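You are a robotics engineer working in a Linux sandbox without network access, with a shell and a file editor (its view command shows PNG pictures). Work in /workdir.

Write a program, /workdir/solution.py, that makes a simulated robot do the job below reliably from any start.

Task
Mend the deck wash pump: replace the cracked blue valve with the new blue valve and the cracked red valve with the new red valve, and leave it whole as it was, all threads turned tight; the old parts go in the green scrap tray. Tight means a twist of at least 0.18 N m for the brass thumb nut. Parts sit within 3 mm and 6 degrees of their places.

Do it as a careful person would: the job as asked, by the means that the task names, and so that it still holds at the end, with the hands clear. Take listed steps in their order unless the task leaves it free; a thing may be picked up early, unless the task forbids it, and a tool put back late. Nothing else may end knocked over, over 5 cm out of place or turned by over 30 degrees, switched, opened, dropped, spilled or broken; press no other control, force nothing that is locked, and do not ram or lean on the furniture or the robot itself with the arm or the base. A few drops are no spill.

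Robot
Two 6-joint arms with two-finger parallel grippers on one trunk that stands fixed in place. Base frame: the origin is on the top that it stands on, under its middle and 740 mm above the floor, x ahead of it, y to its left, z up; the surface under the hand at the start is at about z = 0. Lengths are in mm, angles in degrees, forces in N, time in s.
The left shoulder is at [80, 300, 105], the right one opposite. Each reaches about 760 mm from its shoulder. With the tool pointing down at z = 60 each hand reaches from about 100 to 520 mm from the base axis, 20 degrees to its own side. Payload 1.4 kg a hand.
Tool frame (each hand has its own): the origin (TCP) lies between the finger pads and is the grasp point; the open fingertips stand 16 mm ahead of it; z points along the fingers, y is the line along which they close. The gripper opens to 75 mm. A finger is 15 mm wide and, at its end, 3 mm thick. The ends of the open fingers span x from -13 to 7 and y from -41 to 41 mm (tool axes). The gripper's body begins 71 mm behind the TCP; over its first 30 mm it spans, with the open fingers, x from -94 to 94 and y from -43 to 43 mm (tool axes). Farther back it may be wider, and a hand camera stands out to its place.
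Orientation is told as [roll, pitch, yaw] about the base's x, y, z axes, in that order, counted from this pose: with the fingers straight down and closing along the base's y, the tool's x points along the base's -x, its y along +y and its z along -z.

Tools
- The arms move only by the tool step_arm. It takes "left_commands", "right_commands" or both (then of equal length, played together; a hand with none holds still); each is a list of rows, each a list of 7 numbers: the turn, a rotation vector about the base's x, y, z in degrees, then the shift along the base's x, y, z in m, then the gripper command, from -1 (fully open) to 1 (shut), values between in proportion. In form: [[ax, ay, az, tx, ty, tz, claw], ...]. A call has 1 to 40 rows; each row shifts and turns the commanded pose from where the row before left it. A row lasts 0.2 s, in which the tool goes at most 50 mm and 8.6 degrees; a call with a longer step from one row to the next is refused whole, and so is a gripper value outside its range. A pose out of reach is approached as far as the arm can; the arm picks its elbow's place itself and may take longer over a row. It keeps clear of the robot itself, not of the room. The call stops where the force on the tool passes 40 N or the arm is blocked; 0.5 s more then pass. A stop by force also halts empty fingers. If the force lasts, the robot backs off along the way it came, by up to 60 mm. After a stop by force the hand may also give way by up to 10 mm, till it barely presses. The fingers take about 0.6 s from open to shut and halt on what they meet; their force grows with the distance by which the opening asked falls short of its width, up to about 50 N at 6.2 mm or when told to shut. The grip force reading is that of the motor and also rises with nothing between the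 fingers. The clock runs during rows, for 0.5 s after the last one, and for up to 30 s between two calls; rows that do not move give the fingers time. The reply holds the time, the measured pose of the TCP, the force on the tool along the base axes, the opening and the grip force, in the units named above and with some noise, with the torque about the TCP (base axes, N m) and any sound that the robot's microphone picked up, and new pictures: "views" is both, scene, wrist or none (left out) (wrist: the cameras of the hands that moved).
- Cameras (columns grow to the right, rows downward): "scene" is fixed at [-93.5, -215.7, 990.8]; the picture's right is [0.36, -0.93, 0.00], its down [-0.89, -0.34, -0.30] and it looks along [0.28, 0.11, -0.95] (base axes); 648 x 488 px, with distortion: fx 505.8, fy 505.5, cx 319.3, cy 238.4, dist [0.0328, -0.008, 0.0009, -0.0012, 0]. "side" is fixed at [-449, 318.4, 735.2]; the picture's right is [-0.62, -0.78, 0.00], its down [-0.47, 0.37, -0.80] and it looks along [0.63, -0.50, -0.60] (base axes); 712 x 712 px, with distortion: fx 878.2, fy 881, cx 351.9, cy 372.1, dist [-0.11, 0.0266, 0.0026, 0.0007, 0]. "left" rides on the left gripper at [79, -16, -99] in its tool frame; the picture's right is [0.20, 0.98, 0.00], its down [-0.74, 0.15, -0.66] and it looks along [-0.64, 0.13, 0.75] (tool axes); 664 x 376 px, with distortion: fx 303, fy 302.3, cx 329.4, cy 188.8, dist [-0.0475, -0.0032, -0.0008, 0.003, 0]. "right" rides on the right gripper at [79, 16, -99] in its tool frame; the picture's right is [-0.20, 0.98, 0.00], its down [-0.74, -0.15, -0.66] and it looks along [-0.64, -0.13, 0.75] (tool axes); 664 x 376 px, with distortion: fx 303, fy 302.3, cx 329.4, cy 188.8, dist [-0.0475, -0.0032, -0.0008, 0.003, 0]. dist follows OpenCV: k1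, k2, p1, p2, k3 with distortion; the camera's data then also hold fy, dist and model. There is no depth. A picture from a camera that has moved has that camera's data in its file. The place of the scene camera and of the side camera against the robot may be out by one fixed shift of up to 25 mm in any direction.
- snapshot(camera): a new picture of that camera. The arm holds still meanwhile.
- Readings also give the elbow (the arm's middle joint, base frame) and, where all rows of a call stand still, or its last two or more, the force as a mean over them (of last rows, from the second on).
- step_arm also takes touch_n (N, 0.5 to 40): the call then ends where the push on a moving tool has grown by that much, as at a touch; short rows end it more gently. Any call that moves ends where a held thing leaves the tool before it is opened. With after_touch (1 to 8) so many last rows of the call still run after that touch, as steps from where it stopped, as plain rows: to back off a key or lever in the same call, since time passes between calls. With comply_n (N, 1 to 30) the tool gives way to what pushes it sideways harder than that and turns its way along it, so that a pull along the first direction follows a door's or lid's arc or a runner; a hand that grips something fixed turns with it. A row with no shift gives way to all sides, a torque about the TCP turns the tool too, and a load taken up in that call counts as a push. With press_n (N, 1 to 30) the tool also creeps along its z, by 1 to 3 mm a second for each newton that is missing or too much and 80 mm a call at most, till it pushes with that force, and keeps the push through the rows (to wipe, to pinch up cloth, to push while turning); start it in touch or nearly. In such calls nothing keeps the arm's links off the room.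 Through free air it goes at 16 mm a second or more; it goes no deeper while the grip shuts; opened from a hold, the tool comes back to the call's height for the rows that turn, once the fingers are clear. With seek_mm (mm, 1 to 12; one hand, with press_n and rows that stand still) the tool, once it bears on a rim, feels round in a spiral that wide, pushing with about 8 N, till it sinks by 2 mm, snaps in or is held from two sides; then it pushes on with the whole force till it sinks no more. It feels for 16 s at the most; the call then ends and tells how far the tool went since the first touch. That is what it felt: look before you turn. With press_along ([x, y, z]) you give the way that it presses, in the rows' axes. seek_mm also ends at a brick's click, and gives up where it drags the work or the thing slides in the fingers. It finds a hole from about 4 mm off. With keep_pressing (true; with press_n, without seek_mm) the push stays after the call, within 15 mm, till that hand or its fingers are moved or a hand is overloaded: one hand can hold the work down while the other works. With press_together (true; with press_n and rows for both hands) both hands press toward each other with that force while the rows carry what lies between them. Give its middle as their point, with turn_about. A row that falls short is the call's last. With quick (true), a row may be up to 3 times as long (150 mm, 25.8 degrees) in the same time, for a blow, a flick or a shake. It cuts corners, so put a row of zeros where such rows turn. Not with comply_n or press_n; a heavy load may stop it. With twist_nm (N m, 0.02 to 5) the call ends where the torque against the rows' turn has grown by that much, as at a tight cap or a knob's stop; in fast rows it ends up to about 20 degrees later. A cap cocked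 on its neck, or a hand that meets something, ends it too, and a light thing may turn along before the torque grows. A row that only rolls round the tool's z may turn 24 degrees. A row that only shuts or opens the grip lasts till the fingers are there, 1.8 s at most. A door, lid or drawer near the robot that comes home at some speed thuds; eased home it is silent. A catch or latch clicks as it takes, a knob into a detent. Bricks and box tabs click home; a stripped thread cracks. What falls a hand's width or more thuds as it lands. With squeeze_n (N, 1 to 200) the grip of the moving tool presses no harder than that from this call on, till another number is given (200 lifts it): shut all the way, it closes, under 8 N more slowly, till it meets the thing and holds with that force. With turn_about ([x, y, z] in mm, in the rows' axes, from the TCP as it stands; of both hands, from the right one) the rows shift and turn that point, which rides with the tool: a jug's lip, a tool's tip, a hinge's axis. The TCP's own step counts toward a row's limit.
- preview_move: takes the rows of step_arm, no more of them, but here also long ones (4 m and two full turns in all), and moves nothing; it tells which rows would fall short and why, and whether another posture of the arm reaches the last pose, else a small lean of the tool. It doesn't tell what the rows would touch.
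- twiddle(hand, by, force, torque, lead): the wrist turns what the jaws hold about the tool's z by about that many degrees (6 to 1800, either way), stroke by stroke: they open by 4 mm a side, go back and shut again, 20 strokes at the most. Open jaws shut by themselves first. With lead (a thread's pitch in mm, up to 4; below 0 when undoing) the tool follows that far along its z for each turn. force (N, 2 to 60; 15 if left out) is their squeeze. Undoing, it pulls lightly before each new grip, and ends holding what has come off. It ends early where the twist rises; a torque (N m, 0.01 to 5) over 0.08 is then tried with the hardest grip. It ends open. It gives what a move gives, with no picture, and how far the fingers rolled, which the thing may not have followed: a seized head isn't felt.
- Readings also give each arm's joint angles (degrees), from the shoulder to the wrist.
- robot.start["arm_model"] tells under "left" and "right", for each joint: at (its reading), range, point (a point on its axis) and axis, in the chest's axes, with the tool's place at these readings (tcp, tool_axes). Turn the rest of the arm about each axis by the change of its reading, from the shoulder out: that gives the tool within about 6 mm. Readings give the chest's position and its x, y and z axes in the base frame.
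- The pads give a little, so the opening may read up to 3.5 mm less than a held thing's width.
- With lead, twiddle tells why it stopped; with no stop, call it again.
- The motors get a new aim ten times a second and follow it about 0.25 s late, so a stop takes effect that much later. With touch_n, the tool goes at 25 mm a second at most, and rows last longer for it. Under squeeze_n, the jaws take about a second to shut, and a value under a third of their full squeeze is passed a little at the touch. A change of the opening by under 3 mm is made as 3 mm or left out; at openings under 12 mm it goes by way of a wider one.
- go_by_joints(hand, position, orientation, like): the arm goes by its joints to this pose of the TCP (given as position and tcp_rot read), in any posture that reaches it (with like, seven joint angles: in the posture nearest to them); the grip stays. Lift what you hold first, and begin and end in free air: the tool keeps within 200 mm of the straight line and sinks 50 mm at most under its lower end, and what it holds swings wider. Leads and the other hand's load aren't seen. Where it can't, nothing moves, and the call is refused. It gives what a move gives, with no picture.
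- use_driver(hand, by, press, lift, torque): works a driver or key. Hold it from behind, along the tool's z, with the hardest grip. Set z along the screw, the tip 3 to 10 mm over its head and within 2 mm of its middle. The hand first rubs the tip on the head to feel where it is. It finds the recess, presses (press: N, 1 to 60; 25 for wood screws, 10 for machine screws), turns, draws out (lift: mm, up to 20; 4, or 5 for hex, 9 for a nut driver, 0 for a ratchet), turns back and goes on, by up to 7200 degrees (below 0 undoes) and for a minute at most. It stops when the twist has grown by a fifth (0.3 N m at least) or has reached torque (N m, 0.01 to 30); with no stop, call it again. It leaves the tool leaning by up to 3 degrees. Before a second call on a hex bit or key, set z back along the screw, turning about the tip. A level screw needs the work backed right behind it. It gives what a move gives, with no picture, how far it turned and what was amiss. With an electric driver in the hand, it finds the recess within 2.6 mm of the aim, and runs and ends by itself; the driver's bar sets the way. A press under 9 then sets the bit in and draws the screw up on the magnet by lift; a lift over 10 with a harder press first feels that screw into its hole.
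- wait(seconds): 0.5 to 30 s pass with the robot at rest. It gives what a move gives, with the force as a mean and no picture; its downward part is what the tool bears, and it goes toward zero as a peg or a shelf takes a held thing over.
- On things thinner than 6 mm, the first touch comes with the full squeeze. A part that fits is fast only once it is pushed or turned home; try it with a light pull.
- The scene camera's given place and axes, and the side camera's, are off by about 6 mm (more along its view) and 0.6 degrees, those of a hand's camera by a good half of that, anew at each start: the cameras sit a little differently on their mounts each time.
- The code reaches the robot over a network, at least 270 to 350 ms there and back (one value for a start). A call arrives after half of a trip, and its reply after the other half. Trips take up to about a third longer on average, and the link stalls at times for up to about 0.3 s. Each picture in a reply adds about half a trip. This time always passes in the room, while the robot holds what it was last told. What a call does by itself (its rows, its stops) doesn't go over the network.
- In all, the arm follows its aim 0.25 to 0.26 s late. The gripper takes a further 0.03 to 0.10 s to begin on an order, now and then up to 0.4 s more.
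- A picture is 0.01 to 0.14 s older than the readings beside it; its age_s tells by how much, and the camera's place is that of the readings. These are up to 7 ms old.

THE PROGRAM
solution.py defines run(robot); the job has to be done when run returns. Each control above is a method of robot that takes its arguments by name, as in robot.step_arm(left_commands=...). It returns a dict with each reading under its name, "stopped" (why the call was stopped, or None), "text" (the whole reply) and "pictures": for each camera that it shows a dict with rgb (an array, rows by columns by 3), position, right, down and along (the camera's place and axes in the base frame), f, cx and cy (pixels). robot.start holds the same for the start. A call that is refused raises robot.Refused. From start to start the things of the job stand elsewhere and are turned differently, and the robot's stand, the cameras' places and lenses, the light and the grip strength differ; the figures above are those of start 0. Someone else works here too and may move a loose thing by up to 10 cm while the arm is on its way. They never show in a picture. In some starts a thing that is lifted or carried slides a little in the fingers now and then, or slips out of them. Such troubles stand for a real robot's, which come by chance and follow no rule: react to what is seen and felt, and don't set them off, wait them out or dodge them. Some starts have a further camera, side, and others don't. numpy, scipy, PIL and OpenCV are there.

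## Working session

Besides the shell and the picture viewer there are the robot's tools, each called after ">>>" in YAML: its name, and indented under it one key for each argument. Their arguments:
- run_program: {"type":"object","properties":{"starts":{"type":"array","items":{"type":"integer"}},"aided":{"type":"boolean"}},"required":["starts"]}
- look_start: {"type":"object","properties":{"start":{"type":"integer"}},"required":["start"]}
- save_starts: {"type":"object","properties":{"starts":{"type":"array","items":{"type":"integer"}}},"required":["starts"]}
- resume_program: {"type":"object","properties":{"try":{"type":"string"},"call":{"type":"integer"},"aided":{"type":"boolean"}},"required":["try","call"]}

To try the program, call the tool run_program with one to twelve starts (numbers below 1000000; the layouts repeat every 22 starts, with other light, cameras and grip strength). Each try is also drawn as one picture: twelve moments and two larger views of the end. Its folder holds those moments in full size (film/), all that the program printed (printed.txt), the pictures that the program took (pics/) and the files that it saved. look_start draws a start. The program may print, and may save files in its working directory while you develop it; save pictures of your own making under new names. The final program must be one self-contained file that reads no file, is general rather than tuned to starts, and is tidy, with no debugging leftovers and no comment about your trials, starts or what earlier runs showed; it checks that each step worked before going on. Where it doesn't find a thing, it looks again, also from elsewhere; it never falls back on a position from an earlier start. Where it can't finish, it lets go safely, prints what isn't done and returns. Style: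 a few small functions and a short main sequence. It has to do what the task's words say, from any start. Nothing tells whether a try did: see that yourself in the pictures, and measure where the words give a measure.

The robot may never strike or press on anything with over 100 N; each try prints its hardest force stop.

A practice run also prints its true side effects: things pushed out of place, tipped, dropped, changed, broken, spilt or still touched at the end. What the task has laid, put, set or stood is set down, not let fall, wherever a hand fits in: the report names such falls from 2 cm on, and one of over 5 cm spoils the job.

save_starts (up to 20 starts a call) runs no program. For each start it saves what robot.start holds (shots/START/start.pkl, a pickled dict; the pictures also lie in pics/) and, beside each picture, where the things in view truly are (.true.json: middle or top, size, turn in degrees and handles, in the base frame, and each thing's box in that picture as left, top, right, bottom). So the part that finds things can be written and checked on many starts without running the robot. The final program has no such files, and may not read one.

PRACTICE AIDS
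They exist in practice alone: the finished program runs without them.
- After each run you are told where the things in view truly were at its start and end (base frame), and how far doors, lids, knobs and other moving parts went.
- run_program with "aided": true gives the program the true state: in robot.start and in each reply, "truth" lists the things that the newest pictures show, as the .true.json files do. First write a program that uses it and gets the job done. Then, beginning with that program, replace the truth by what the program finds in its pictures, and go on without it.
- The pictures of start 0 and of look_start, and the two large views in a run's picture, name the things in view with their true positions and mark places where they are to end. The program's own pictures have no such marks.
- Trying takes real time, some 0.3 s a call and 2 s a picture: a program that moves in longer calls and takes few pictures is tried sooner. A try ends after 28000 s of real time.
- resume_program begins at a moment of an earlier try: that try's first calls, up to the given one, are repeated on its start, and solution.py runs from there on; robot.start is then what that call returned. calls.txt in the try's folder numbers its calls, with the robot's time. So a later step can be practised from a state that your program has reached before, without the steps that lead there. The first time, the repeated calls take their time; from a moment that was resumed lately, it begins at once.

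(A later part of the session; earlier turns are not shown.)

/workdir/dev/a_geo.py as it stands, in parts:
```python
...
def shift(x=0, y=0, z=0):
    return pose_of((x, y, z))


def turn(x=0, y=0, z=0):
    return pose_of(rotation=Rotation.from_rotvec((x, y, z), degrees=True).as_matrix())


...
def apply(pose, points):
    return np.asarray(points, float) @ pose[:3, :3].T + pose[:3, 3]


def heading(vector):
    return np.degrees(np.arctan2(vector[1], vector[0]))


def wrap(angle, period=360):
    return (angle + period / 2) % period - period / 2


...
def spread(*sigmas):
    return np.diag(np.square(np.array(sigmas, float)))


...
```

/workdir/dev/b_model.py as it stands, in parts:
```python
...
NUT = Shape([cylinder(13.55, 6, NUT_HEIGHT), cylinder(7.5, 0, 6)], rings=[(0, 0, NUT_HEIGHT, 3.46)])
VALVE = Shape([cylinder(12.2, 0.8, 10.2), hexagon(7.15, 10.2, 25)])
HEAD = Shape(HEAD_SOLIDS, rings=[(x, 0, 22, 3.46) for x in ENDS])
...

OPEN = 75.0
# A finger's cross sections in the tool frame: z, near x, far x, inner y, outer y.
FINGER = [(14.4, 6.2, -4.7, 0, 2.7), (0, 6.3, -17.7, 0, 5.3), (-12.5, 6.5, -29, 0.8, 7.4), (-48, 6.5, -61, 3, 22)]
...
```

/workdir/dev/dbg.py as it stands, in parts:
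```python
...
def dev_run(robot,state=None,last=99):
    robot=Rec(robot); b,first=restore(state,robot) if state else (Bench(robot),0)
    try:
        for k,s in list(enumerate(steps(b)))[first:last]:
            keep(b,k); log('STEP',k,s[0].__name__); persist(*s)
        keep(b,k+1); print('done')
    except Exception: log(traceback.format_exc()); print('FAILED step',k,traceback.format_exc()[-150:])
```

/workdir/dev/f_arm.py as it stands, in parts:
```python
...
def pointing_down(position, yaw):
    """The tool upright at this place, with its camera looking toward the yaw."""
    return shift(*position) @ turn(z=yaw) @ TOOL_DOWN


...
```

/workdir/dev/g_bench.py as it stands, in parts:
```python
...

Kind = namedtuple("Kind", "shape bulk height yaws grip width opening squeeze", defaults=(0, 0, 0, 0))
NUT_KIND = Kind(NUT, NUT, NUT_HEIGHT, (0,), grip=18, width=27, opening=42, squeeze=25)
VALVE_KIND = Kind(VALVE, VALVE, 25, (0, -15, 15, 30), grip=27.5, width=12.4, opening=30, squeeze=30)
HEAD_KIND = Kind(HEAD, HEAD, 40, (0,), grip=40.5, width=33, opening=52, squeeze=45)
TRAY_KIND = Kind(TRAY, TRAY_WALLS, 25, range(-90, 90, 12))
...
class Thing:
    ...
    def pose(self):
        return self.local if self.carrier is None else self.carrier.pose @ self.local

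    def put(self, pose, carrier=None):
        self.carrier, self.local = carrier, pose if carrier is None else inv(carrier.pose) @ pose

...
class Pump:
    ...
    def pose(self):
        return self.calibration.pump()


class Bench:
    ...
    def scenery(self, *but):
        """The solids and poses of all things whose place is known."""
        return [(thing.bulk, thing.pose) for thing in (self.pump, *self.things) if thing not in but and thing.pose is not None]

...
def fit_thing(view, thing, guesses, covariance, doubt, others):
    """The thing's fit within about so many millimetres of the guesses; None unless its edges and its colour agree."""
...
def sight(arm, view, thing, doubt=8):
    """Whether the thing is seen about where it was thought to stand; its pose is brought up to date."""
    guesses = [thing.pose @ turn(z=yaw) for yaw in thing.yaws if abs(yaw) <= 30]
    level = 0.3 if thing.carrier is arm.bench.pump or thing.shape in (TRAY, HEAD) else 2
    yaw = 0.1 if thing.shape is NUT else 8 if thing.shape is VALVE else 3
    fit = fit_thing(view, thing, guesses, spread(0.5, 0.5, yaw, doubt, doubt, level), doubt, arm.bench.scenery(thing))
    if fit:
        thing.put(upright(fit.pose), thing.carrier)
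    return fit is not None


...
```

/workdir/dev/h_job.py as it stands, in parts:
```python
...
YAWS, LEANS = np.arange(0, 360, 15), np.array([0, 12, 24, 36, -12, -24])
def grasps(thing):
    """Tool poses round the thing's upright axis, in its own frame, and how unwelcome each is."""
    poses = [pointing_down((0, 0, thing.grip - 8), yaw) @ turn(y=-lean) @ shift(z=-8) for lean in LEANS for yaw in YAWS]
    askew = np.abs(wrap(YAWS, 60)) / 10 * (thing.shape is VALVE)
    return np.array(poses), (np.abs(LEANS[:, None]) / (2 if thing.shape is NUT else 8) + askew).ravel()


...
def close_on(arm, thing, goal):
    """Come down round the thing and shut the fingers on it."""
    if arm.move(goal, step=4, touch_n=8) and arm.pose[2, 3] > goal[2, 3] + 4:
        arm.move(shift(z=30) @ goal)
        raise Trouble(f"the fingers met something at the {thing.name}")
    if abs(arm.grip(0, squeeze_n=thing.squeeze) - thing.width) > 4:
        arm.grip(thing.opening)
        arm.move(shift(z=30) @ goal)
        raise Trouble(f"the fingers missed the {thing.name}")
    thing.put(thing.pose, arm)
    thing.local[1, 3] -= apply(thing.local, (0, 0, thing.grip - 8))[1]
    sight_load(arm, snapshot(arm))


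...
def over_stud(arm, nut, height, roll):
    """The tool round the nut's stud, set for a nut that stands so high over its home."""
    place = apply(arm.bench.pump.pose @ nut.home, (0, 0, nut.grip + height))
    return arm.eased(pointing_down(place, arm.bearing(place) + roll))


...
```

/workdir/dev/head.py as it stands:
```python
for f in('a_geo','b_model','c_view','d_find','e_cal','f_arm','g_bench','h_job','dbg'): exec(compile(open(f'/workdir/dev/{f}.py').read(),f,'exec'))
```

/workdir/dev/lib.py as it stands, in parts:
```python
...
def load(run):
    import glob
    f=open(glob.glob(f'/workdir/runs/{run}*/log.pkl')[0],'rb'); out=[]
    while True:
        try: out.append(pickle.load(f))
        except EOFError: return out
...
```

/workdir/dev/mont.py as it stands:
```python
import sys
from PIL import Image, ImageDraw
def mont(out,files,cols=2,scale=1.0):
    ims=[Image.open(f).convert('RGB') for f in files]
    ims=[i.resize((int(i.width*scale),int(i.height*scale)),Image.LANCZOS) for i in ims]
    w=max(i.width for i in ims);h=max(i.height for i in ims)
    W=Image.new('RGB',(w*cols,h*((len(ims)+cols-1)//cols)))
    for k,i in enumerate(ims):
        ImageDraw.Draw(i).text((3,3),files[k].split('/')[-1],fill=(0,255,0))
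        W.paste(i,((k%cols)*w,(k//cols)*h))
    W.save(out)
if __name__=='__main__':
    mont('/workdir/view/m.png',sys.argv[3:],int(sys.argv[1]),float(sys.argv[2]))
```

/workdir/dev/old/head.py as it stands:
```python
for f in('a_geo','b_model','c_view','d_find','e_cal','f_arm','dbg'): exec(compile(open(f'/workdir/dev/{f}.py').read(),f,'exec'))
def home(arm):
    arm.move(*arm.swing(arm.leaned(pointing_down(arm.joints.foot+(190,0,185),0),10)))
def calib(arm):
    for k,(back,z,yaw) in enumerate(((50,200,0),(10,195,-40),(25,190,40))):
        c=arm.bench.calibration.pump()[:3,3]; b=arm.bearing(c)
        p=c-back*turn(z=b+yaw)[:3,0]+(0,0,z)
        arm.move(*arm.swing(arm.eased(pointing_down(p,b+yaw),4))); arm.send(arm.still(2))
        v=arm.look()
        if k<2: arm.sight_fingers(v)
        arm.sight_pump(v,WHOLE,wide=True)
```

```bash
cd /workdir; awk '/STEP 2/,/STEP 8/' runs/015_start0/out.txt | cut -c1-210 | grep -v "step r 2[0-9] {'quick\|quick" | sed -n '1,175p'
```

```text
STEP 2 take_off_nut
  #32 step r 1  t62.1 p[26.6, -115.1, 200.4] F[-0.3, 0.5, 0.5] Mz 0.0 w75.0 
  #35 step r 13  t67.0 p[224.6, -271.4, 194.0] F[0.0, 0.5, -0.8] Mz -0.02 w75.0 
[d017 #36] bare [0.1  0.25]
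  #38 step r 10  t70.9 p[185.4, -103.7, 169.2] F[0.8, -0.7, 0.5] Mz 0.0 w42.0 
  #39 step r 2  t72.2 p[187.6, -104.7, 167.7] F[-1.2, 0.2, 1.3] Mz 0.02 w42.0 
[d018 #40] pump right 0.66 212 [-0.17 -0.16  0.   -0.54  1.98 -0.91]
  #41 step r 2  t74.2 p[185.3, -104.6, 155.1] F[1.3, 1.2, 1.6] Mz 0.0 w42.0 
  #42 step r 2  t75.5 p[185.2, -104.4, 155.3] F[0.9, 0.2, -0.2] Mz -0.01 w42.0 
[d019 #43] pump right 0.67 238 [-0.03 -0.03  0.14 -0.52  0.39 -0.08]
  #44 step r 3  t77.8 p[184.8, -103.6, 143.2] F[1.6, 0.0, 0.3] Mz -0.03 w42.0 
  #60 step r 3  t139.4 p[186.2, -97.9, 150.8] F[2.0, -0.9, -9.7] Mz 0.0 w26.7 
  #63 step r 3  t148.9 p[187.2, -98.6, 152.2] F[-1.0, -0.7, -1.5] Mz -0.01 w26.1 
  #64 step r 3  t150.4 p[186.6, -99.2, 155.1] F[0.6, -0.8, -0.8] Mz 0.02 w26.1 
  #65 step r 5  t152.3 p[186.8, -98.8, 172.3] F[-0.6, -0.2, -1.2] Mz 0.01 w26.1 
[d020 #66] thumb nut 0.62 36 col 0.96 d [-0.07 -0.07 -0.    0.4  -0.   -1.57] true [184.0, -107.0, 156.0] y-112 t1 err [ 9.4 -0.4  1.3]
  #68 step r 21  t158.9 p[296.3, -131.2, 158.7] F[-1.5, 0.0, -0.7] Mz 0.01 w26.1 
[d021 #69] thumb nut 0.52 32 col 0.97 d [ 3.19  0.49 -0.01 -0.52  1.16  0.19] true [291.0, -132.0, 145.0] y118 t1 err [ 7.5 -8.  -1.5]
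  #70 step r 12  t163.1 p[299.3, -131.0, 30.8] F[0.7, 0.2, 0.0] Mz 0.0 w26.1 
  #71 step r 10 {'touch_n': 5} t165.6 p[298.6, -130.3, 22.0] F[-1.7, -0.4, -0.2] Mz -0.01 w26.1 stopped in row 9 (right hand): TOUCH
set down thumb nut [-0.42 -0.06 -1.03]
  #72 step r 1  t166.9 p[299.3, -130.1, 22.1] F[-0.1, -0.6, 0.5] Mz 0.03 w42.3 
  #73 step r 15  t170.8 p[297.3, -131.9, 155.8] F[-0.5, -0.5, -0.8] Mz 0.0 w42.3 
[d022 #74] thumb nut 0.40 20 col 0.98 d [ 0.13 -0.02  0.   -1.07 -2.79 -0.83] true [296.0, -132.0, 8.0] y119 t0 err [ 6.5 -7.6 -2.2]
KEEP 3 at call 74 t 170.8 real 267 cpu 17
STEP 3 tuck
  #76 step r 10  t174.9 p[229.1, -299.6, 195.5] F[-0.9, 0.9, -1.5] Mz 0.02 w42.3 
KEEP 4 at call 76 t 174.9 real 271 cpu 17
STEP 4 take_off_nut
  #77 step l 1  t176.0 p[228.4, 297.6, 196.0] F[-0.3, 0.1, -0.5] Mz -0.02 w75.0 
  #80 step l 7  t179.7 p[199.4, 179.3, 197.9] F[-0.8, 0.8, -0.9] Mz 0.0 w75.0 
[d023 #81] bare [0.16 0.32]
  #83 step l 27  t187.1 p[237.4, 35.0, 163.2] F[-0.1, 0.9, 0.0] Mz 0.0 w42.0 
  #84 step l 2  t188.3 p[234.5, 32.3, 161.8] F[0.1, 0.4, 0.3] Mz 0.02 w42.0 
[d024 #85] pump left 0.63 356 [-0.66  0.04 -0.42  1.01 -2.08  0.11]
  #86 step l 2  t190.5 p[233.8, 31.1, 151.0] F[0.3, -0.3, 1.8] Mz 0.02 w42.0 
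[d025 #87] pump left 0.62 364 [-0.3  -0.1  -0.14  0.11 -0.63  0.11]
  #88 step l 3  t192.9 p[234.7, 30.9, 138.9] F[0.1, 0.0, 0.5] Mz 0.0 w42.0 
  #104 step l 3  t255.9 p[231.3, 27.3, 143.5] F[-0.2, -2.6, -6.4] Mz -0.04 w27.0 
  #107 step l 3  t265.4 p[230.5, 27.1, 146.4] F[0.2, 0.7, -0.6] Mz 0.0 w26.1 
  #108 step l 3  t266.8 p[230.9, 26.7, 149.9] F[0.6, 0.7, 0.3] Mz -0.04 w26.1 
  #109 step l 4  t268.5 p[231.6, 27.5, 164.1] F[0.5, -1.9, 0.8] Mz 0.0 w26.1 
[d026 #110] thumb nut 0.48 27 col 0.92 d [-0.69 -2.81 -0.05 -0.06  0.42  0.13] true [218.0, 5.0, 158.0] y-117 t3 err [14.4 -2.2 -1. ]
  #112 step l 15  t273.7 p[244.8, 179.1, 157.5] F[1.3, -0.5, 0.4] Mz 0.0 w26.1 
[d027 #113] thumb nut 0.60 34 col 0.96 d [ 0.58  2.26  0.04  0.85 -0.28  0.06] true [240.0, 166.0, 145.0] y173 t2 err [18.2 -6.2 -0.8]
  #114 step l 12  t277.6 p[245.8, 180.6, 31.8] F[-0.3, -0.2, -0.6] Mz 0.01 w26.1 
  #115 step l 2  t278.9 p[245.7, 179.0, 27.9] F[0.0, 1.5, -0.3] Mz 0.0 w26.1 
  #116 step l 2  t280.2 p[245.7, 180.1, 27.9] F[0.2, -0.1, -2.2] Mz 0.04 w26.1 
  #117 step l 10 {'touch_n': 5} t282.8 p[246.2, 179.4, 20.6] F[-0.6, -0.4, 1.1] Mz 0.0 w26.1 stopped in row 8 (left hand): TOUCH
set down thumb nut [ 0.37 -0.25 -1.07]
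  #118 step l 1  t284.0 p[245.7, 179.4, 20.5] F[0.9, -0.9, 0.6] Mz -0.01 w42.0 
  #119 step l 15  t287.9 p[247.9, 178.8, 156.1] F[-1.1, 0.8, -1.7] Mz 0.01 w42.0 
[d028 #120] thumb nut 0.50 25 col 0.97 d [ 0.02 -0.11 -0.    2.27 -2.15 -1.71] true [241.0, 169.0, 8.0] y173 t0 err [17.1 -7.1 -3.1]
KEEP 5 at call 120 t 287.9 real 494 cpu 19
STEP 5 take_off_head
  #121 step l 1  t290.0 p[247.8, 178.5, 156.0] F[0.5, 0.3, -0.7] Mz -0.02 w75.0 
  #124 step l 7  t293.7 p[200.3, 179.1, 198.4] F[0.2, 0.1, -0.2] Mz -0.05 w75.0 
[d029 #125] bare [0.16 0.32]
  #127 step l 10  t297.9 p[234.5, 362.7, 197.4] F[-0.9, -0.7, -1.2] Mz 0.05 w75.0 
[d030 #128] bare [0.18 0.32]
  #130 step l 16  t303.1 p[92.6, 117.6, 198.9] F[-0.1, 0.6, -0.5] Mz -0.05 w75.0 
[d031 #131] bare [0.14 0.29]
  #133 step l 8  t306.8 p[206.7, 213.3, 198.5] F[0.6, 0.1, 0.4] Mz 0.0 w75.0 
[d032 #134] bare [0.16 0.3 ]
  #136 step l 13  t312.1 p[216.1, -21.2, 181.0] F[-0.3, 1.6, -1.5] Mz -0.01 w51.9 
  #137 step l 2  t313.4 p[217.2, -24.0, 182.4] F[0.8, -1.3, 1.2] Mz 0.0 w51.9 
  #138 step l 2  t314.6 p[217.6, -23.3, 182.6] F[0.7, -2.2, 0.2] Mz 0.01 w51.9 
[d033 #139] pump left 0.61 129 [-0.06  0.16 -0.17 -0.46 -0.32  1.35]
[d034 #139] pump head 0.68 106 col 1.00 d [-0.07 -0.14 -0.28 -0.47  0.01  0.33] true [201.0, -50.0, 120.0] y-107 t0 err [10.7 -2.3  0.3]
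  #140 step l 4  t317.2 p[216.7, -21.4, 156.2] F[1.2, -2.1, 1.2] Mz -0.03 w51.9 
[d035 #141] pump left 0.58 146 [-0.17  0.09 -0.19  0.43  0.41 -0.02]
[d036 #141] pump head 0.68 120 col 1.00 d [-0.47 -0.18 -0.01  0.28 -0.41 -0.09] true [201.0, -50.0, 120.0] y-107 t0 err [10.6 -2.5  0.2]
  #142 step l 2  t319.3 p[216.5, -21.3, 152.2] F[0.8, -1.4, 0.6] Mz 0.02 w51.9 
  #143 step l 2  t320.7 p[216.2, -22.5, 152.8] F[0.0, 0.1, 0.0] Mz 0.04 w51.9 
  #144 step l 6 {'touch_n': 8} t322.7 p[215.8, -21.9, 137.5] F[-0.1, 0.1, 0.6] Mz 0.0 w51.9 
  #145 step l 1 {'squeeze_n': 45} t324.5 p[216.1, -22.2, 137.2] F[0.6, -0.5, -0.8] Mz 0.0 w32.7 
[d037 #146] pump head 0.63 115 col 1.00 d [ 0.37  0.11  0.28  2.27 -0.72 -0.49] true [200.0, -50.0, 120.0] y-107 t0 err [ 9.5 -4.3 -0.2]
  #147 step l 6  t327.3 p[215.8, -22.5, 183.6] F[-0.6, 1.2, -2.7] Mz -0.01 w32.7 
[d038 #148] pump head 0.69 128 col 1.00 d [-0.57 -0.29 -0.02 -1.66  0.03  0.4 ] true [200.0, -51.0, 167.0] y-107 t0 err [10.  -2.  -0.4]
  #150 step l 21  t334.0 p[273.0, 289.9, 169.6] F[0.5, -0.5, -0.9] Mz -0.02 w32.7 
[d039 #151] pump head 0.61 112 col 0.95 d [-0.33 -0.01  0.03  0.94  0.4  -0.18] true [277.0, 288.0, 156.0] y2 t0 err [22.3 -9.5 -1.4]
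  #152 step l 12  t338.1 p[270.4, 292.3, 45.0] F[-1.4, -0.8, -2.1] Mz -0.01 w32.7 
  #153 step l 2  t339.4 p[272.9, 290.8, 42.5] F[0.0, -0.5, -0.9] Mz 0.01 w32.7 
  #154 step l 10 {'touch_n': 5} t341.8 p[271.9, 290.0, 33.8] F[0.3, -0.1, 1.6] Mz -0.01 w32.7 stopped in row 8 (left hand): TOUCH
set down pump head [-0.1  -1.47 -0.95]
  #155 step l 1  t343.1 p[272.4, 290.5, 33.4] F[-1.4, -0.2, 0.4] Mz -0.03 w51.6 
  #156 step l 15  t346.9 p[277.4, 290.3, 168.8] F[0.0, -0.3, -1.0] Mz 0.01 w51.6 
[d040 #157] pump head 0.82 43 col 1.00 d [-0.03  0.17  0.05 -3.4   0.89 -0.02] true [276.0, 289.0, 20.0] y2 t0 err [20.6 -9.5 -1. ]
KEEP 6 at call 157 t 346.9 real 593 cpu 23
STEP 6 tuck
  #159 step l 4  t349.7 p[229.0, 300.8, 194.6] F[-0.7, -0.9, -0.9] Mz 0.03 w51.6 
KEEP 7 at call 159 t 349.7 real 596 cpu 23
STEP 7 scrap
  #161 step r 13  t354.9 p[211.3, -27.3, 196.9] F[-0.7, -1.0, -0.3] Mz 0.02 w29.1 
  #162 step r 2  t356.3 p[213.0, -26.2, 197.4] F[0.5, 0.5, 1.0] Mz 0.0 w29.1 
[d041 #163] pump right 0.53 87 [ 0.14 -0.2  -0.3   0.64  0.31 -1.96]
[d042 #163] cracked blue valve 0.47 31 col 0.96 d [ 0.12 -0.06 -2.92  0.9   0.45  0.03] true [208.0, -29.0, 103.0] y-107 t0 err [10.9 -3.6 -0.5]
  #164 step r 6  t359.4 p[212.8, -27.7, 140.8] F[0.1, 1.1, -0.1] Mz -0.03 w29.1 
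[d043 #165] pump right 0.55 145 [ 0.14 -0.09 -0.13  0.53 -0.47  0.17]
[d044 #165] cracked blue valve 0.44 34 col 0.94 d [ 0.15  0.02  0.47  0.09 -0.43  0.02] true [208.0, -29.0, 103.0] y-107 t0 err [10.6 -3.3 -0.4]
  #166 step r 2  t361.5 p[213.0, -27.1, 137.9] F[0.3, 0.3, 0.7] Mz 0.0 w29.1 
  #167 step r 2  t362.8 p[212.5, -26.8, 137.9] F[0.0, 0.7, 0.4] Mz 0.0 w29.1 
  #168 step r 6 {'touch_n': 8} t364.9 p[213.0, -25.3, 122.1] F[-0.4, -0.1, 1.2] Mz -0.01 w29.1 
  #169 step r 1 {'squeeze_n': 30} t367.0 p[213.0, -24.9, 122.4] F[-0.8, -0.4, 0.5] Mz 0.01 w12.6 
[d045 #170] cracked blue valve 0.36 19 col 0.91 d [ 0.23  0.07 15.48  0.45  0.29  0.42] true [208.0, -28.0, 103.0] y-107 t0 err [10.6 -4.8 -0. ]
  #171 step r 9  t370.5 p[212.5, -25.7, 196.0] F[-0.1, -1.0, 0.1] Mz -0.01 w12.6 
[d046 #172] cracked blue valve 0.37 27 col 0.88 d [-1.56 -3.09  9.46 -1.97 -0.05  1.07] true [208.0, -29.0, 177.0] y-107 t0 err [11.1 -1.   0.7]
  #174 step r 12  t375.3 p[241.6, -221.9, 167.4] F[1.0, 0.3, 1.1] Mz -0.01 w12.6 
[d047 #175] cracked blue valve 0.38 28 col 0.84 d [-0.8  -0.09 -1.19 -0.11  0.22 -0.54] true [237.0, -221.0, 151.0] y-80 t4 err [ 2.2 -4.1 -0.3]
  #176 step r 12  t379.4 p[240.1, -221.5, 40.8] F[0.7, -0.1, -0.6] Mz 0.0 w12.6 
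  #177 step r 2  t380.7 p[241.9, -220.4, 40.3] F[-0.8, 0.3, -0.6] Mz -0.02 w12.6 
  #178 step r 10 {'touch_n': 5} t383.2 p[242.6, -220.9, 32.9] F[-0.8, -0.4, 1.0] Mz -0.01 w12.6 stopped in row 8 (right hand): TOUCH
set down cracked blue valve [ 0.34  0.32 -0.15]
  #179 step r 1  t384.5 p[242.8, -220.7, 33.0] F[0.9, 0.1, 0.1] Mz 0.0 w29.7 
  #180 step r 15  t388.3 p[241.1, -220.4, 166.8] F[-0.2, -0.5, -0.8] Mz 0.03 w29.7 
[d048 #181] cracked blue valve 0.52 12 col 1.00 d [  0.01   0.04 -15.12   2.69  -1.19  -0.32] true [238.0, -221.0, 17.0] y-79 t0 err [ 1.4 -6.4 -1.1]
KEEP 8 at call 181 t 388.3 real 670 cpu 27
STEP 8 mount
```

```bash
cd /workdir; awk '/STEP 8/,0' runs/015_start6/out.txt | cut -c1-230 | head -70
```

```text
STEP 8 mount
  #166 step r 40  t375.2 p[-49.0, -145.7, 190.3] F[1.1, -0.6, -1.3] Mz -0.04 w29.8 
  #167 step r 4  t376.9 p[-98.2, -103.3, 164.2] F[0.5, -1.7, -0.2] Mz -0.02 w29.8 
  #168 step r 6  t378.9 p[-101.7, -100.0, 107.3] F[-0.2, -0.4, 0.4] Mz 0.02 w29.8 
  #169 step r 2  t380.2 p[-101.1, -101.3, 104.1] F[-0.5, 0.8, 0.6] Mz 0.0 w29.8 
[d047 #170] new blue valve 0.03 2 col 0.00 d [ -0.04  -0.03 -14.85   4.97   8.9    1.49] true [-29.0, -116.0, 13.0] y-92 t0 err [-67.8  24.7   1. ]
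TROUBLE the new blue valve is not where it was
  #171 step r 1  t382.8 p[-101.7, -101.7, 103.7] F[0.9, -0.6, 0.2] Mz -0.02 w75.0 
  #174 step r 19  t389.0 p[-114.7, -163.2, 205.3] F[0.1, -0.3, -1.0] Mz 0.01 w75.0 
[d048 #175] bare [0.16 0.28]
[d049 #175] new blue valve 0.64 28 col 1.00 d [ 0.   -0.01 29.92  2.23  1.35 -0.  ] true [-29.0, -116.0, 13.0] y-92 t0 err [-4.5  6.2 -0.5]
  #176 preview 18 short: row 11, 12, 13, 14, 15, 16, 17, 18 (row 11: the arm would meet the robot's body; short by 7.0 mm and 1.0 degrees; another
  #177 preview 19 short: row 12, 13, 14, 15, 16, 17, 18, 19 (row 12: the arm would meet the robot's body; short by 7.0 mm and 1.0 degrees; another
  #178 preview 18 short: row 13, 14, 15, 16, 17, 18 (row 13: the arm would meet the robot's body; short by 9.0 mm and 0.0 degrees; no clear postur
  #179 preview 15 short: row 10, 11, 12, 13, 14, 15 (row 10: the arm would meet the robot's body; short by 10.0 mm and 0.0 degrees; no clear postu
  #181 step r 19  t397.1 p[-34.4, -109.5, 165.4] F[-0.7, 0.8, 0.6] Mz 0.03 w30.0 
  #182 step r 7  t399.4 p[-34.7, -109.9, 105.0] F[-0.3, 0.8, 1.0] Mz -0.06 w30.0 
[d050 #183] new blue valve 0.46 42 col 1.00 d [ 0.24  0.03 -0.74 -4.27  0.23  0.95] true [-29.0, -116.0, 13.0] y-92 t0 err [-8.3  4.2  0.4]
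  #184 step r 6  t402.1 p[-41.3, -110.6, 51.8] F[1.1, -0.8, 0.8] Mz 0.01 w30.0 
  #185 step r 2  t403.3 p[-40.4, -111.0, 50.1] F[1.0, -0.7, 0.5] Mz 0.02 w30.0 
[d051 #186] new blue valve 0.46 48 col 0.83 d [ 0.04 -0.05  2.57 -1.24  0.71  0.55] true [-29.0, -116.0, 13.0] y-92 t0 err [-9.8  4.2  1. ]
  #187 step r 2  t405.3 p[-41.4, -111.2, 47.6] F[0.1, 0.8, 0.6] Mz 0.01 w30.0 
  #188 step r 6 {'touch_n': 8} t407.4 p[-41.1, -111.0, 31.8] F[-0.8, 1.0, 0.7] Mz 0.0 w30.0 
  #189 step r 1 {'squeeze_n': 30} t408.8 p[-40.7, -111.2, 31.3] F[0.0, -1.3, 0.2] Mz 0.02 w22.5 
  #190 step r 1  t410.0 p[-40.1, -111.3, 31.0] F[0.8, -1.0, -0.2] Mz 0.0 w29.4 
  #191 step r 3  t411.5 p[-40.0, -110.4, 61.5] F[0.3, -0.6, -0.6] Mz 0.0 w29.4 
TROUBLE the fingers missed the new blue valve
  #192 preview 14 short: row 8, 9, 10, 11, 12, 13, 14 (row 8: the arm would meet the robot's body; short by 5.0 mm and 1.0 degrees; another postur
  #193 preview 18 short: row 13, 14, 15, 16, 17, 18 (row 13: the arm would meet the robot's body; short by 28.0 mm and 0.0 degrees; another postur
  #194 preview 17 short: row 4, 5, 6, 7, 8, 9, 10, 11, 12, 13, 14, 15, 16, 17 (row 4: the arm would meet the robot's body; short by 8.0 mm and 2.0
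  #195 preview 19 short: row 12, 13, 14, 15 (row 12: the arm would meet the robot's body; short by 5.0 mm and 1.0 degrees; another posture of the 
  #197 step r 7  t416.7 p[-39.4, -109.1, 164.7] F[0.6, -0.5, -1.2] Mz -0.02 w29.4 
  #198 step r 6  t418.8 p[-41.1, -112.7, 108.7] F[0.6, 0.6, 0.9] Mz 0.02 w29.4 
  #199 step r 2  t420.0 p[-40.7, -111.7, 105.5] F[-0.8, 1.2, 0.3] Mz 0.01 w29.4 
[d052 #200] new blue valve 0.45 42 col 0.97 d [ 0.31  0.07 -1.9   1.48 -0.59 -0.11] true [-29.0, -115.0, 13.0] y-92 t0 err [-8.2  3.5  0.9]
  #201 step r 6  t422.7 p[-39.4, -110.4, 52.7] F[0.1, -0.3, 0.6] Mz -0.02 w29.4 
[d053 #202] new blue valve 0.46 47 col 0.86 d [ 0.1  -0.06  2.72 -0.78  0.6   0.13] true [-29.0, -115.0, 13.0] y-92 t0 err [-9.2  3.6  1. ]
  #203 step r 2  t424.6 p[-41.2, -110.7, 47.2] F[0.3, -0.3, 1.0] Mz 0.01 w29.4 
  #204 step r 2  t425.9 p[-42.3, -110.6, 47.3] F[0.5, -0.3, -0.4] Mz -0.01 w29.4 
  #205 step r 2  t427.2 p[-40.8, -109.8, 46.8] F[0.7, -0.8, -0.1] Mz -0.01 w29.4 
  #206 step r 5 {'touch_n': 8} t429.1 p[-39.5, -111.3, 31.8] F[0.4, 1.2, 1.2] Mz -0.04 w29.4 
  #207 step r 1 {'squeeze_n': 30} t430.6 p[-40.3, -111.3, 31.9] F[0.3, -1.1, -0.3] Mz -0.01 w22.7 
  #208 step r 1  t431.8 p[-40.4, -111.0, 31.6] F[0.6, -0.2, 0.0] Mz 0.03 w29.6 
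  #209 step r 3  t433.2 p[-39.9, -109.8, 60.3] F[-0.3, 0.1, -1.0] Mz 0.02 w29.6 
TROUBLE the fingers missed the new blue valve
  #210 preview 14 short: row 6, 7, 9, 10, 11, 12, 13, 14 (row 6: the arm would meet the robot's body; short by 3.0 mm and 0.0 degrees; no clear po
  #211 preview 18 short: row 13, 14, 15, 16, 17, 18 (row 13: the arm would meet the robot's body; short by 25.0 mm and 0.0 degrees; no clear postu
  #213 step r 7  t437.7 p[-40.1, -109.7, 166.5] F[-0.6, -0.1, -1.5] Mz -0.02 w29.6 
  #214 step r 6  t439.8 p[-39.6, -113.3, 107.1] F[0.6, -0.3, 0.6] Mz -0.04 w29.6 
  #215 step r 2  t441.1 p[-40.5, -111.1, 107.2] F[0.7, -0.6, 0.0] Mz -0.01 w29.6 
[d054 #216] new blue valve 0.48 45 col 1.00 d [ 0.31  0.04 -1.91  0.7  -0.68 -0.03] true [-29.0, -115.0, 13.0] y-92 t0 err [-8.2  3.4  1. ]
  #217 step r 6  t443.9 p[-39.3, -109.5, 52.4] F[0.2, -0.2, 0.8] Mz 0.0 w29.6 
  #218 step r 2  t445.1 p[-39.5, -109.7, 50.5] F[-0.5, -0.4, -0.1] Mz -0.01 w29.6 
[d055 #219] new blue valve 0.47 48 col 0.85 d [ 0.1  -0.09  2.99 -0.5   1.11  0.08] true [-29.0, -115.0, 13.0] y-92 t0 err [-9.2  4.1  1.1]
  #220 step r 2  t447.1 p[-40.7, -109.5, 47.1] F[0.0, 0.4, -0.8] Mz 0.0 w29.6 
  #221 step r 5 {'touch_n': 8} t448.9 p[-41.2, -109.0, 32.2] F[0.3, -0.2, 0.3] Mz 0.01 w29.6 
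  #222 step r 1 {'squeeze_n': 30} t450.3 p[-42.0, -109.3, 32.5] F[-0.4, 0.0, 0.5] Mz 0.02 w22.1 
  #223 step r 1  t451.6 p[-41.9, -109.3, 32.5] F[-0.5, 0.3, -0.3] Mz -0.02 w30.0 
  #224 step r 3  t453.0 p[-42.6, -109.0, 62.5] F[-0.5, 0.1, -0.9] Mz 0.03 w30.0 
TROUBLE the fingers missed the new blue valve
  #225 preview 14 short: row 6, 7, 8, 9, 10, 11, 12, 13, 14 (row 6: the arm would meet the robot's body; short by 6.0 mm and 1.0 degrees; no clear
  #226 preview 18 short: row 13, 14, 15, 16, 17, 18 (row 13: the arm would meet the robot's body; short by 28.0 mm and 0.0 degrees; no clear postu
  #228 step r 7  t457.5 p[-41.9, -108.7, 164.4] F[-0.3, -0.5, -0.6] Mz -0.01 w30.0 
  #229 step r 6  t459.6 p[-40.0, -111.5, 108.3] F[0.9, 0.0, 0.9] Mz -0.01 w30.0 
  #230 step r 2  t460.8 p[-39.7, -111.5, 107.2] F[-0.5, 0.9, 1.1] Mz -0.01 w30.0 
  #231 step r 2  t462.0 p[-40.4, -110.9, 106.6] F[0.2, 0.9, 0.9] Mz 0.0 w30.0 
[d056 #232] new blue valve 0.48 45 col 0.99 d [ 0.29  0.06 -2.34  1.06 -0.81 -0.16] true [-28.0, -114.0, 13.0] y-91 t0 err [-8.9  3.   0.9]
  #233 step r 6  t464.8 p[-39.7, -110.5, 52.7] F[0.2, -0.4, 0.6] Mz -0.02 w30.0 
  #234 step r 2  t466.0 p[-38.6, -109.2, 51.4] F[0.0, -0.4, 0.6] Mz 0.0 w30.0 
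[d057 #235] new blue valve 0.45 46 col 0.86 d [ 0.12 -0.01  2.96 -0.55  1.12 -0.06] true [-28.0, -114.0, 13.0] y-91 t0 err [-9.9  3.7  0.8]
```

```bash
cd /workdir; cat > dev/t_x.py <<'E'
import sys; sys.path.insert(0,'/workdir/dev')
import lib,numpy as np
for run in sys.argv[1:]:
    L=lib.load(run)
    for i,(n,k,r) in enumerate(L):
        if n=='step_arm' and k.get('squeeze_n')==30:
            print(run,i,r['right_position'],r['right_tcp_rot'],r['right_grip_width'],r['right_grip_force'],r['right_joint angles'])
E
python3 dev/t_x.py 015_start0 015_start2 015_start6; awk '/STEP 8/,0' runs/015_start2/out.txt | cut -c1-230 | head -22; python3 dev/mont.py 2 0.7 runs/015_start6/dbg/d051.jpg runs/015_start0/dbg/d044.jpg runs/015_start0/dbg/d045.jpg runs/015_start0/dbg/d047.jpg
```

```text
015_start0 169 [213.0, -24.9, 122.4] [-1.8, -13.0, 77.0] 12.6 29.5 [62.1, 6.5, 0.0, 97.6, 62.9, 88.4, -14.5]
015_start0 190 [4.0, -116.9, 29.2] [-0.2, -13.1, 36.2] 22.5 29.8 [105.6, -15.3, 0.0, 138.7, 52.2, 102.3, 69.0]
015_start0 204 [2.4, -117.4, 28.6] [-0.3, -13.1, 33.0] 22.5 29.9 [106.1, -15.0, 0.0, 138.6, 52.8, 102.6, 72.8]
015_start0 217 [4.3, -117.4, 28.6] [-0.2, -12.9, 32.3] 22.5 29.4 [105.3, -15.2, 0.0, 138.7, 52.8, 102.4, 72.6]
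015_start0 231 [3.7, -118.5, 29.9] [-0.3, -13.2, 32.5] 22.5 29.3 [105.9, -15.5, 0.0, 138.6, 53.3, 102.7, 73.0]
015_start0 245 [4.3, -118.5, 29.5] [-0.1, -12.8, 30.4] 22.5 29.5 [105.4, -15.5, 0.0, 138.8, 53.5, 102.4, 74.7]
015_start2 160 [166.2, 22.6, 124.3] [1.3, -15.6, 74.1] 12.8 29.6 [71.1, 9.9, 0.0, 93.2, 61.3, 87.9, -2.9]
015_start2 188 [-16.3, -136.0, 30.0] [-2.7, -14.6, -174.6] 22.5 29.6 [116.0, -21.5, 0.0, 142.7, 51.1, 77.4, -68.2]
015_start2 204 [-16.5, -135.4, 31.9] [-2.8, -14.8, -175.1] 22.5 29.3 [115.9, -21.8, 0.0, 142.4, 51.2, 77.3, -67.7]
015_start2 216 [-16.8, -133.2, 30.9] [-3.0, -14.5, -174.7] 22.6 29.4 [115.9, -21.1, 0.0, 142.2, 50.9, 77.5, -68.1]
015_start2 231 [-15.3, -132.5, 29.8] [-2.5, -14.4, -174.9] 22.6 28.9 [115.4, -20.5, 0.0, 142.1, 50.9, 77.4, -68.6]
015_start6 153 [169.2, 12.0, 125.7] [1.4, 13.7, -38.1] 12.8 27.6 [56.4, 7.6, 0.0, 99.9, 70.0, 76.4, 95.0]
015_start6 189 [-40.7, -111.2, 31.3] [1.0, -26.2, 147.9] 22.5 27.1 [112.2, -21.9, 0.0, 144.4, 36.3, 74.3, -33.0]
015_start6 207 [-40.3, -111.3, 31.9] [1.2, -26.0, 149.9] 22.7 27.1 [111.7, -21.4, 0.0, 143.9, 37.2, 73.3, -35.5]
015_start6 222 [-42.0, -109.3, 32.5] [1.0, -26.4, 150.8] 22.1 25.9 [111.8, -21.0, 0.0, 143.6, 37.0, 73.0, -36.1]
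015_start6 240 [-41.9, -109.4, 31.7] [0.8, -26.3, 151.9] 22.3 26.5 [111.8, -20.8, 0.0, 143.6, 37.1, 72.8, -37.2]
STEP 8 mount
  #174 step r 27  t387.9 p[-10.8, -153.1, 166.0] F[1.1, 1.0, -1.1] Mz 0.01 w29.7 
  #175 step r 7  t390.1 p[-9.2, -152.1, 103.9] F[-1.0, 0.4, 0.3] Mz -0.01 w29.7 
  #176 step r 2  t391.4 p[-12.1, -151.2, 104.3] F[1.3, -0.5, -0.3] Mz -0.02 w29.7 
[d047 #177] new blue valve 0.14 11 col 0.78 d [-0.01 -0.03 33.1  -1.13  9.57  0.59] true [6.0, -152.0, 13.0] y-59 t0 err [-8.5  3.7  0.1]
[d048 #177] new blue valve 0.47 38 col 0.98 d [ 0.01  0.02  1.93 -2.1   0.06 -0.01] true [6.0, -152.0, 13.0] y-59 t0 err [-12.1   8.8  -0.5]
TROUBLE the new blue valve is not where it was
  #179 step r 5  t395.9 p[-16.1, -137.3, 166.7] F[1.7, -0.6, -1.3] Mz 0.01 w29.7 
  #180 step r 7  t398.2 p[-15.4, -136.4, 104.5] F[-0.8, -0.5, 0.0] Mz -0.01 w29.7 
[d049 #181] new blue valve 0.47 39 col 1.00 d [ 0.07  0.21  0.7   0.38 -0.49 -0.52] true [6.0, -152.0, 13.0] y-59 t0 err [-11.6   8.3  -1. ]
  #182 step r 6  t401.0 p[-16.9, -136.6, 51.7] F[0.5, 0.4, -0.1] Mz -0.01 w29.7 
  #183 step r 2  t402.3 p[-16.8, -135.9, 50.3] F[0.7, -0.2, 0.5] Mz -0.02 w29.7 
[d050 #184] new blue valve 0.43 42 col 0.98 d [ 0.15  0.17 -1.14 -0.95 -0.84  0.95] true [6.0, -152.0, 13.0] y-59 t0 err [-12.5   7.4  -0.1]
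  #185 step r 2  t404.4 p[-17.6, -136.4, 48.0] F[-0.3, 0.2, 0.5] Mz -0.02 w29.7 
  #186 step r 2  t405.8 p[-17.3, -137.0, 46.4] F[0.9, 0.2, 1.1] Mz 0.02 w29.7 
  #187 step r 5 {'touch_n': 8} t407.6 p[-16.2, -135.9, 29.9] F[0.5, 0.3, 1.0] Mz 0.03 w29.7 
  #188 step r 1 {'squeeze_n': 30} t408.9 p[-16.3, -136.0, 30.0] F[-0.7, -0.6, -0.4] Mz -0.02 w22.5 
  #189 step r 1  t410.2 p[-16.3, -136.0, 30.0] F[-0.4, 0.0, -0.1] Mz -0.01 w29.5 
  #190 step r 3  t411.7 p[-16.9, -136.0, 60.9] F[0.0, 0.5, -1.1] Mz 0.02 w29.5 
TROUBLE the fingers missed the new blue valve
  #192 step r 7  t415.5 p[-17.0, -138.7, 165.2] F[0.4, 0.8, -1.3] Mz 0.02 w29.5 
  #193 step r 6  t417.6 p[-14.9, -136.5, 106.4] F[-1.2, 0.4, 0.4] Mz -0.02 w29.5 
```

View /workdir/view/m.png

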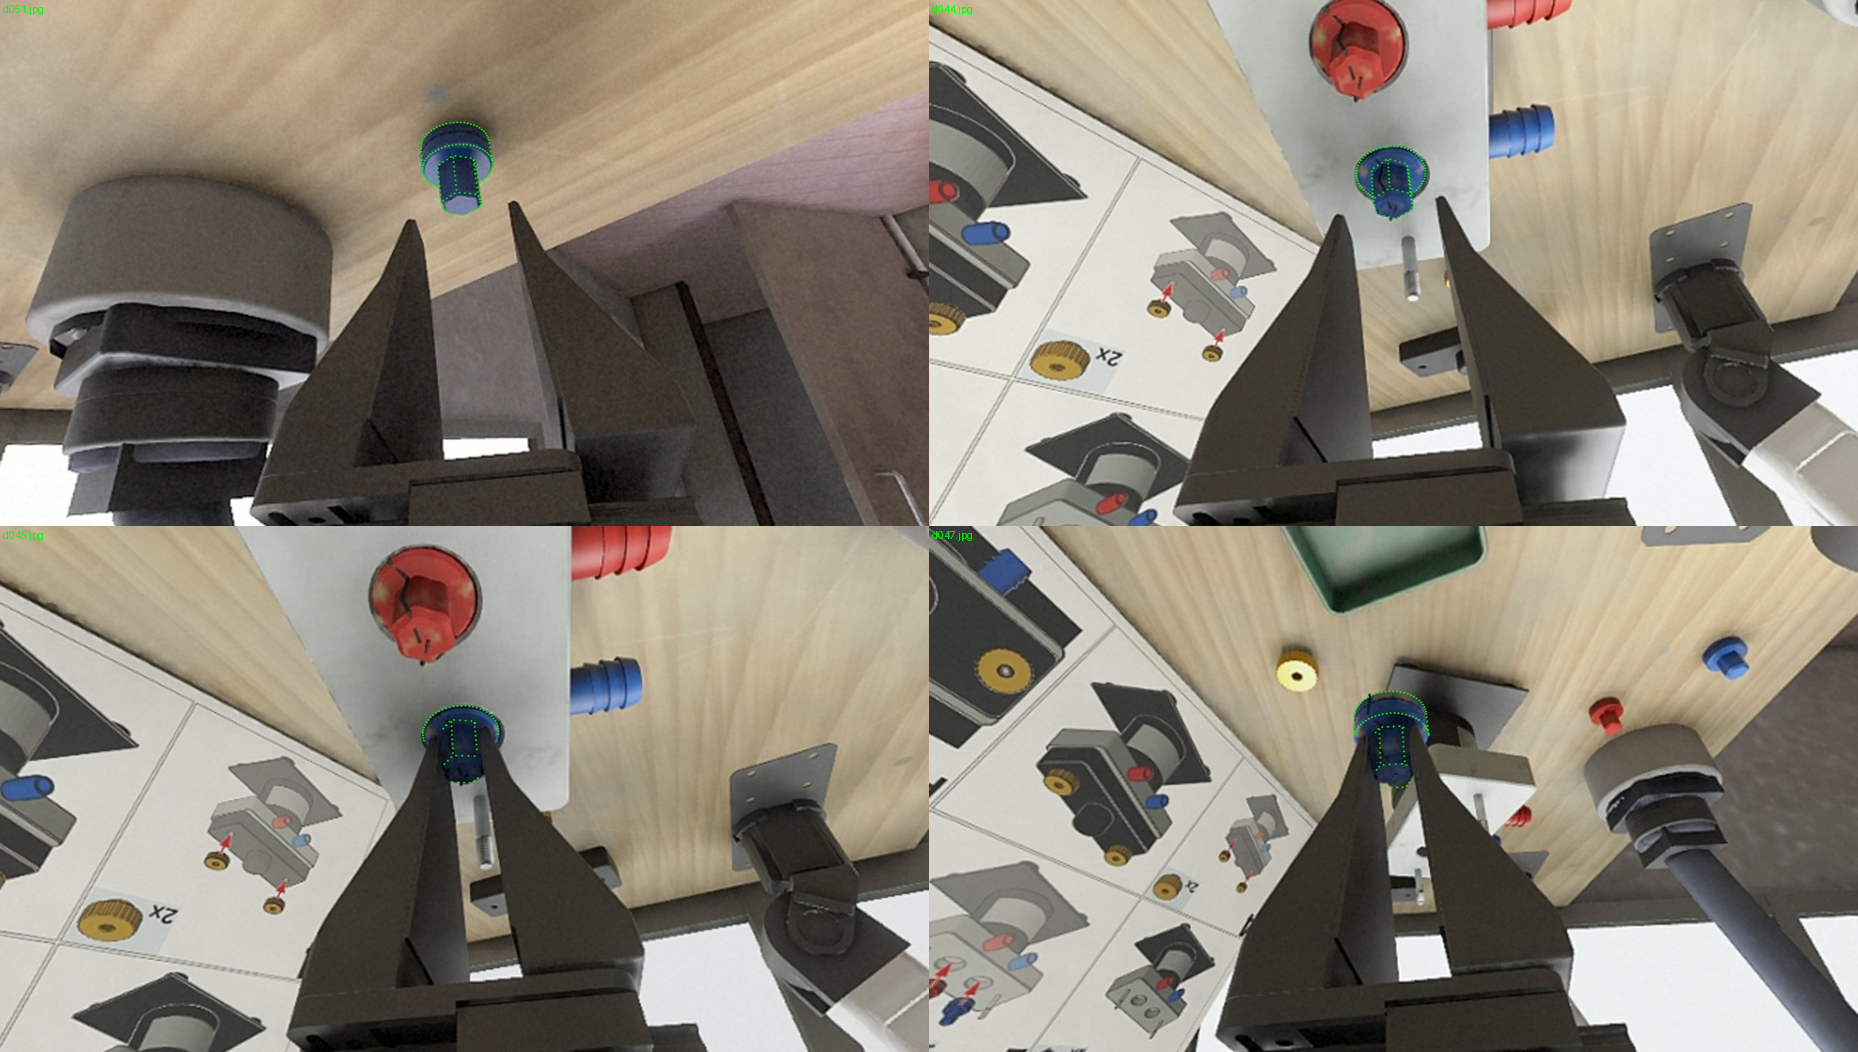

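```bash
cd /workdir; python3 - <<'E'
def sub(p,*pairs):
    s=open(p).read()
    for a,b in pairs:
        assert a in s,a
        s=s.replace(a,b)
    open(p,'w').write(s)
sub('dev/g_bench.py',
("yaws grip width","yaws tips width"),("grip=18,","tips=2.5,"),("grip=27.5,","tips=13.2,"),("grip=40.5,","tips=25,"),
("""    yaw = 0.1 if thing.shape is NUT else 8 if thing.shape is VALVE else 3
    covariance = axes.T @ spread(1, 3, yaw, 2, 0.5, 1.5) @ axes
    fit = fit_thing(view, thing, [thing.pose @ turn(z=yaw) for yaw in thing.yaws], covariance, 4, arm.bench.scenery(thing))
""","""    covariance = axes.T @ spread(1, 3, 3 if thing.shape is HEAD else 0.1, 2, 0.5, 1.5) @ axes
    fit = fit_thing(view, thing, [thing.pose], covariance, 4, arm.bench.scenery(thing))
"""))
sub('dev/b_model.py',("OPEN = 75.0\n","OPEN, FINGER_END = 75.0, 16.0\n"))
sub('dev/h_job.py',
("""    poses = [pointing_down((0, 0, thing.grip - 8), yaw) @ turn(y=-lean) @ shift(z=-8) for lean in LEANS for yaw in YAWS]
""","""    poses = [pointing_down((0, 0, thing.tips + 8 + abs(lean) / 12), yaw) @ turn(y=-lean) @ shift(z=8 - FINGER_END)
             for lean in LEANS for yaw in YAWS]
"""),
("""    thing.put(thing.pose, arm)
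    thing.local[1, 3] -= apply(thing.local, (0, 0, thing.grip - 8))[1]
""","""    askew = wrap(heading(arm.pose[:, 1]) - heading(thing.pose[:, 1]), 60) * (thing.shape is VALVE)
    thing.put(thing.pose @ turn(z=askew), arm)
    thing.local[1, 3] -= apply(thing.local, (0, 0, thing.tips + 8))[1]
"""),
("nut.grip","(nut.tips + FINGER_END)"))
E
cat > /tmp/sub.py <<'E'
def sub(p,*pairs):
    p='/workdir/'+p; s=open(p).read()
    for a,b in pairs:
        assert a in s,a
        s=s.replace(a,b)
    open(p,'w').write(s)
E
cp /tmp/sub.py dev/sub.py
sed -n '178,184p' runs/015_start0/calls.txt | cut -c1-150; grep KEEP runs/015_start*/out.txt | grep "KEEP 8"
cat > solution.py <<'E'
exec(open('/workdir/dev/head.py').read())
def run(robot):
    dev_run(robot,state='/workdir/runs/015_start0/state8.pkl')
E
```

```text
178 383.2 s step_arm
179 384.5 s step_arm
180 388.3 s step_arm
181 388.6 s snapshot
182 390.5 s preview_move
183 394.8 s step_arm
184 396.8 s step_arm
runs/015_start0/out.txt:KEEP 8 at call 181 t 388.3 real 670 cpu 27
runs/015_start2/out.txt:KEEP 8 at call 172 t 379.2 real 633 cpu 26
runs/015_start6/out.txt:KEEP 8 at call 164 t 364.0 real 627 cpu 26
```

>>> resume_program:
  try: "015_start0"
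  call: 180
  aided: true

```text
start 0: the program ran to its end; ended at 910 s after 245 calls; force stops 0; side effects: none; picture: runs/016_start0/film.png
truly, at the start (base frame, mm): deck wash pump middle [199.0, -50.0, 65.0], turned -107.0 degrees; new blue valve middle [1.0, -126.0, 13.0], turned -89.0 degrees; new red valve middle [63.0, -74.0, 13.0], turned -58.0 degrees; black pump head middle [201.0, -50.0, 120.0], turned -107.0 degrees; brass thumb nut middle [218.0, 5.0, 130.0], turned -107.0 degrees; brass thumb nut middle [184.0, -106.0, 130.0], turned -107.0 degrees; green scrap tray top [241.0, -246.0, 4.0], turned 109.0 degrees; green scrap tray middle [241.0, -246.0, 13.0], turned -71.0 degrees; pump leaflet middle [467.0, -85.0, 133.0], turned -75.0 degrees; brown plug middle [342.0, -523.0, 7.0], turned 0.0 degrees; purple plug middle [256.0, -523.0, 7.0], turned 0.0 degrees; orange plug middle [299.0, -547.0, 7.0], turned 0.0 degrees; grey plug middle [213.0, -547.0, 7.0], turned 0.0 degrees
truly, at the end (base frame, mm): deck wash pump middle [198.0, -50.0, 65.0], turned -107.0 degrees; new blue valve middle [208.0, -28.0, 103.0], turned -50.0 degrees; new red valve middle [194.0, -73.0, 103.0], turned -46.0 degrees; black pump head middle [276.0, 289.0, 20.0], turned 2.0 degrees; brass thumb nut middle [241.0, 169.0, 8.0], turned 173.0 degrees; brass thumb nut middle [296.0, -132.0, 8.0], turned 119.0 degrees; cracked blue valve middle [238.0, -221.0, 17.0], turned -79.0 degrees; cracked red valve middle [254.0, -265.0, 17.0], turned -72.0 degrees; green scrap tray top [241.0, -246.0, 4.0], turned 109.0 degrees; purple plug middle [256.0, -523.0, 7.0], turned 0.0 degrees; grey plug middle [213.0, -547.0, 7.0], turned 0.0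 degrees; orange plug middle [299.0, -547.0, 7.0], turned 0.0 degrees; brown plug middle [342.0, -523.0, 7.0], turned 0.0 degrees; green scrap tray middle [241.0, -246.0, 13.0], turned -71.0 degrees; pump leaflet middle [467.0, -85.0, 133.0], turned -75.0 degrees
FAILED step 10 , line 295, in mount
  File "h_job", line 26, in pick
  File "g_bench", line 215, in find
<run_path>.Trouble: the new red valve is nowhere to be seen
```

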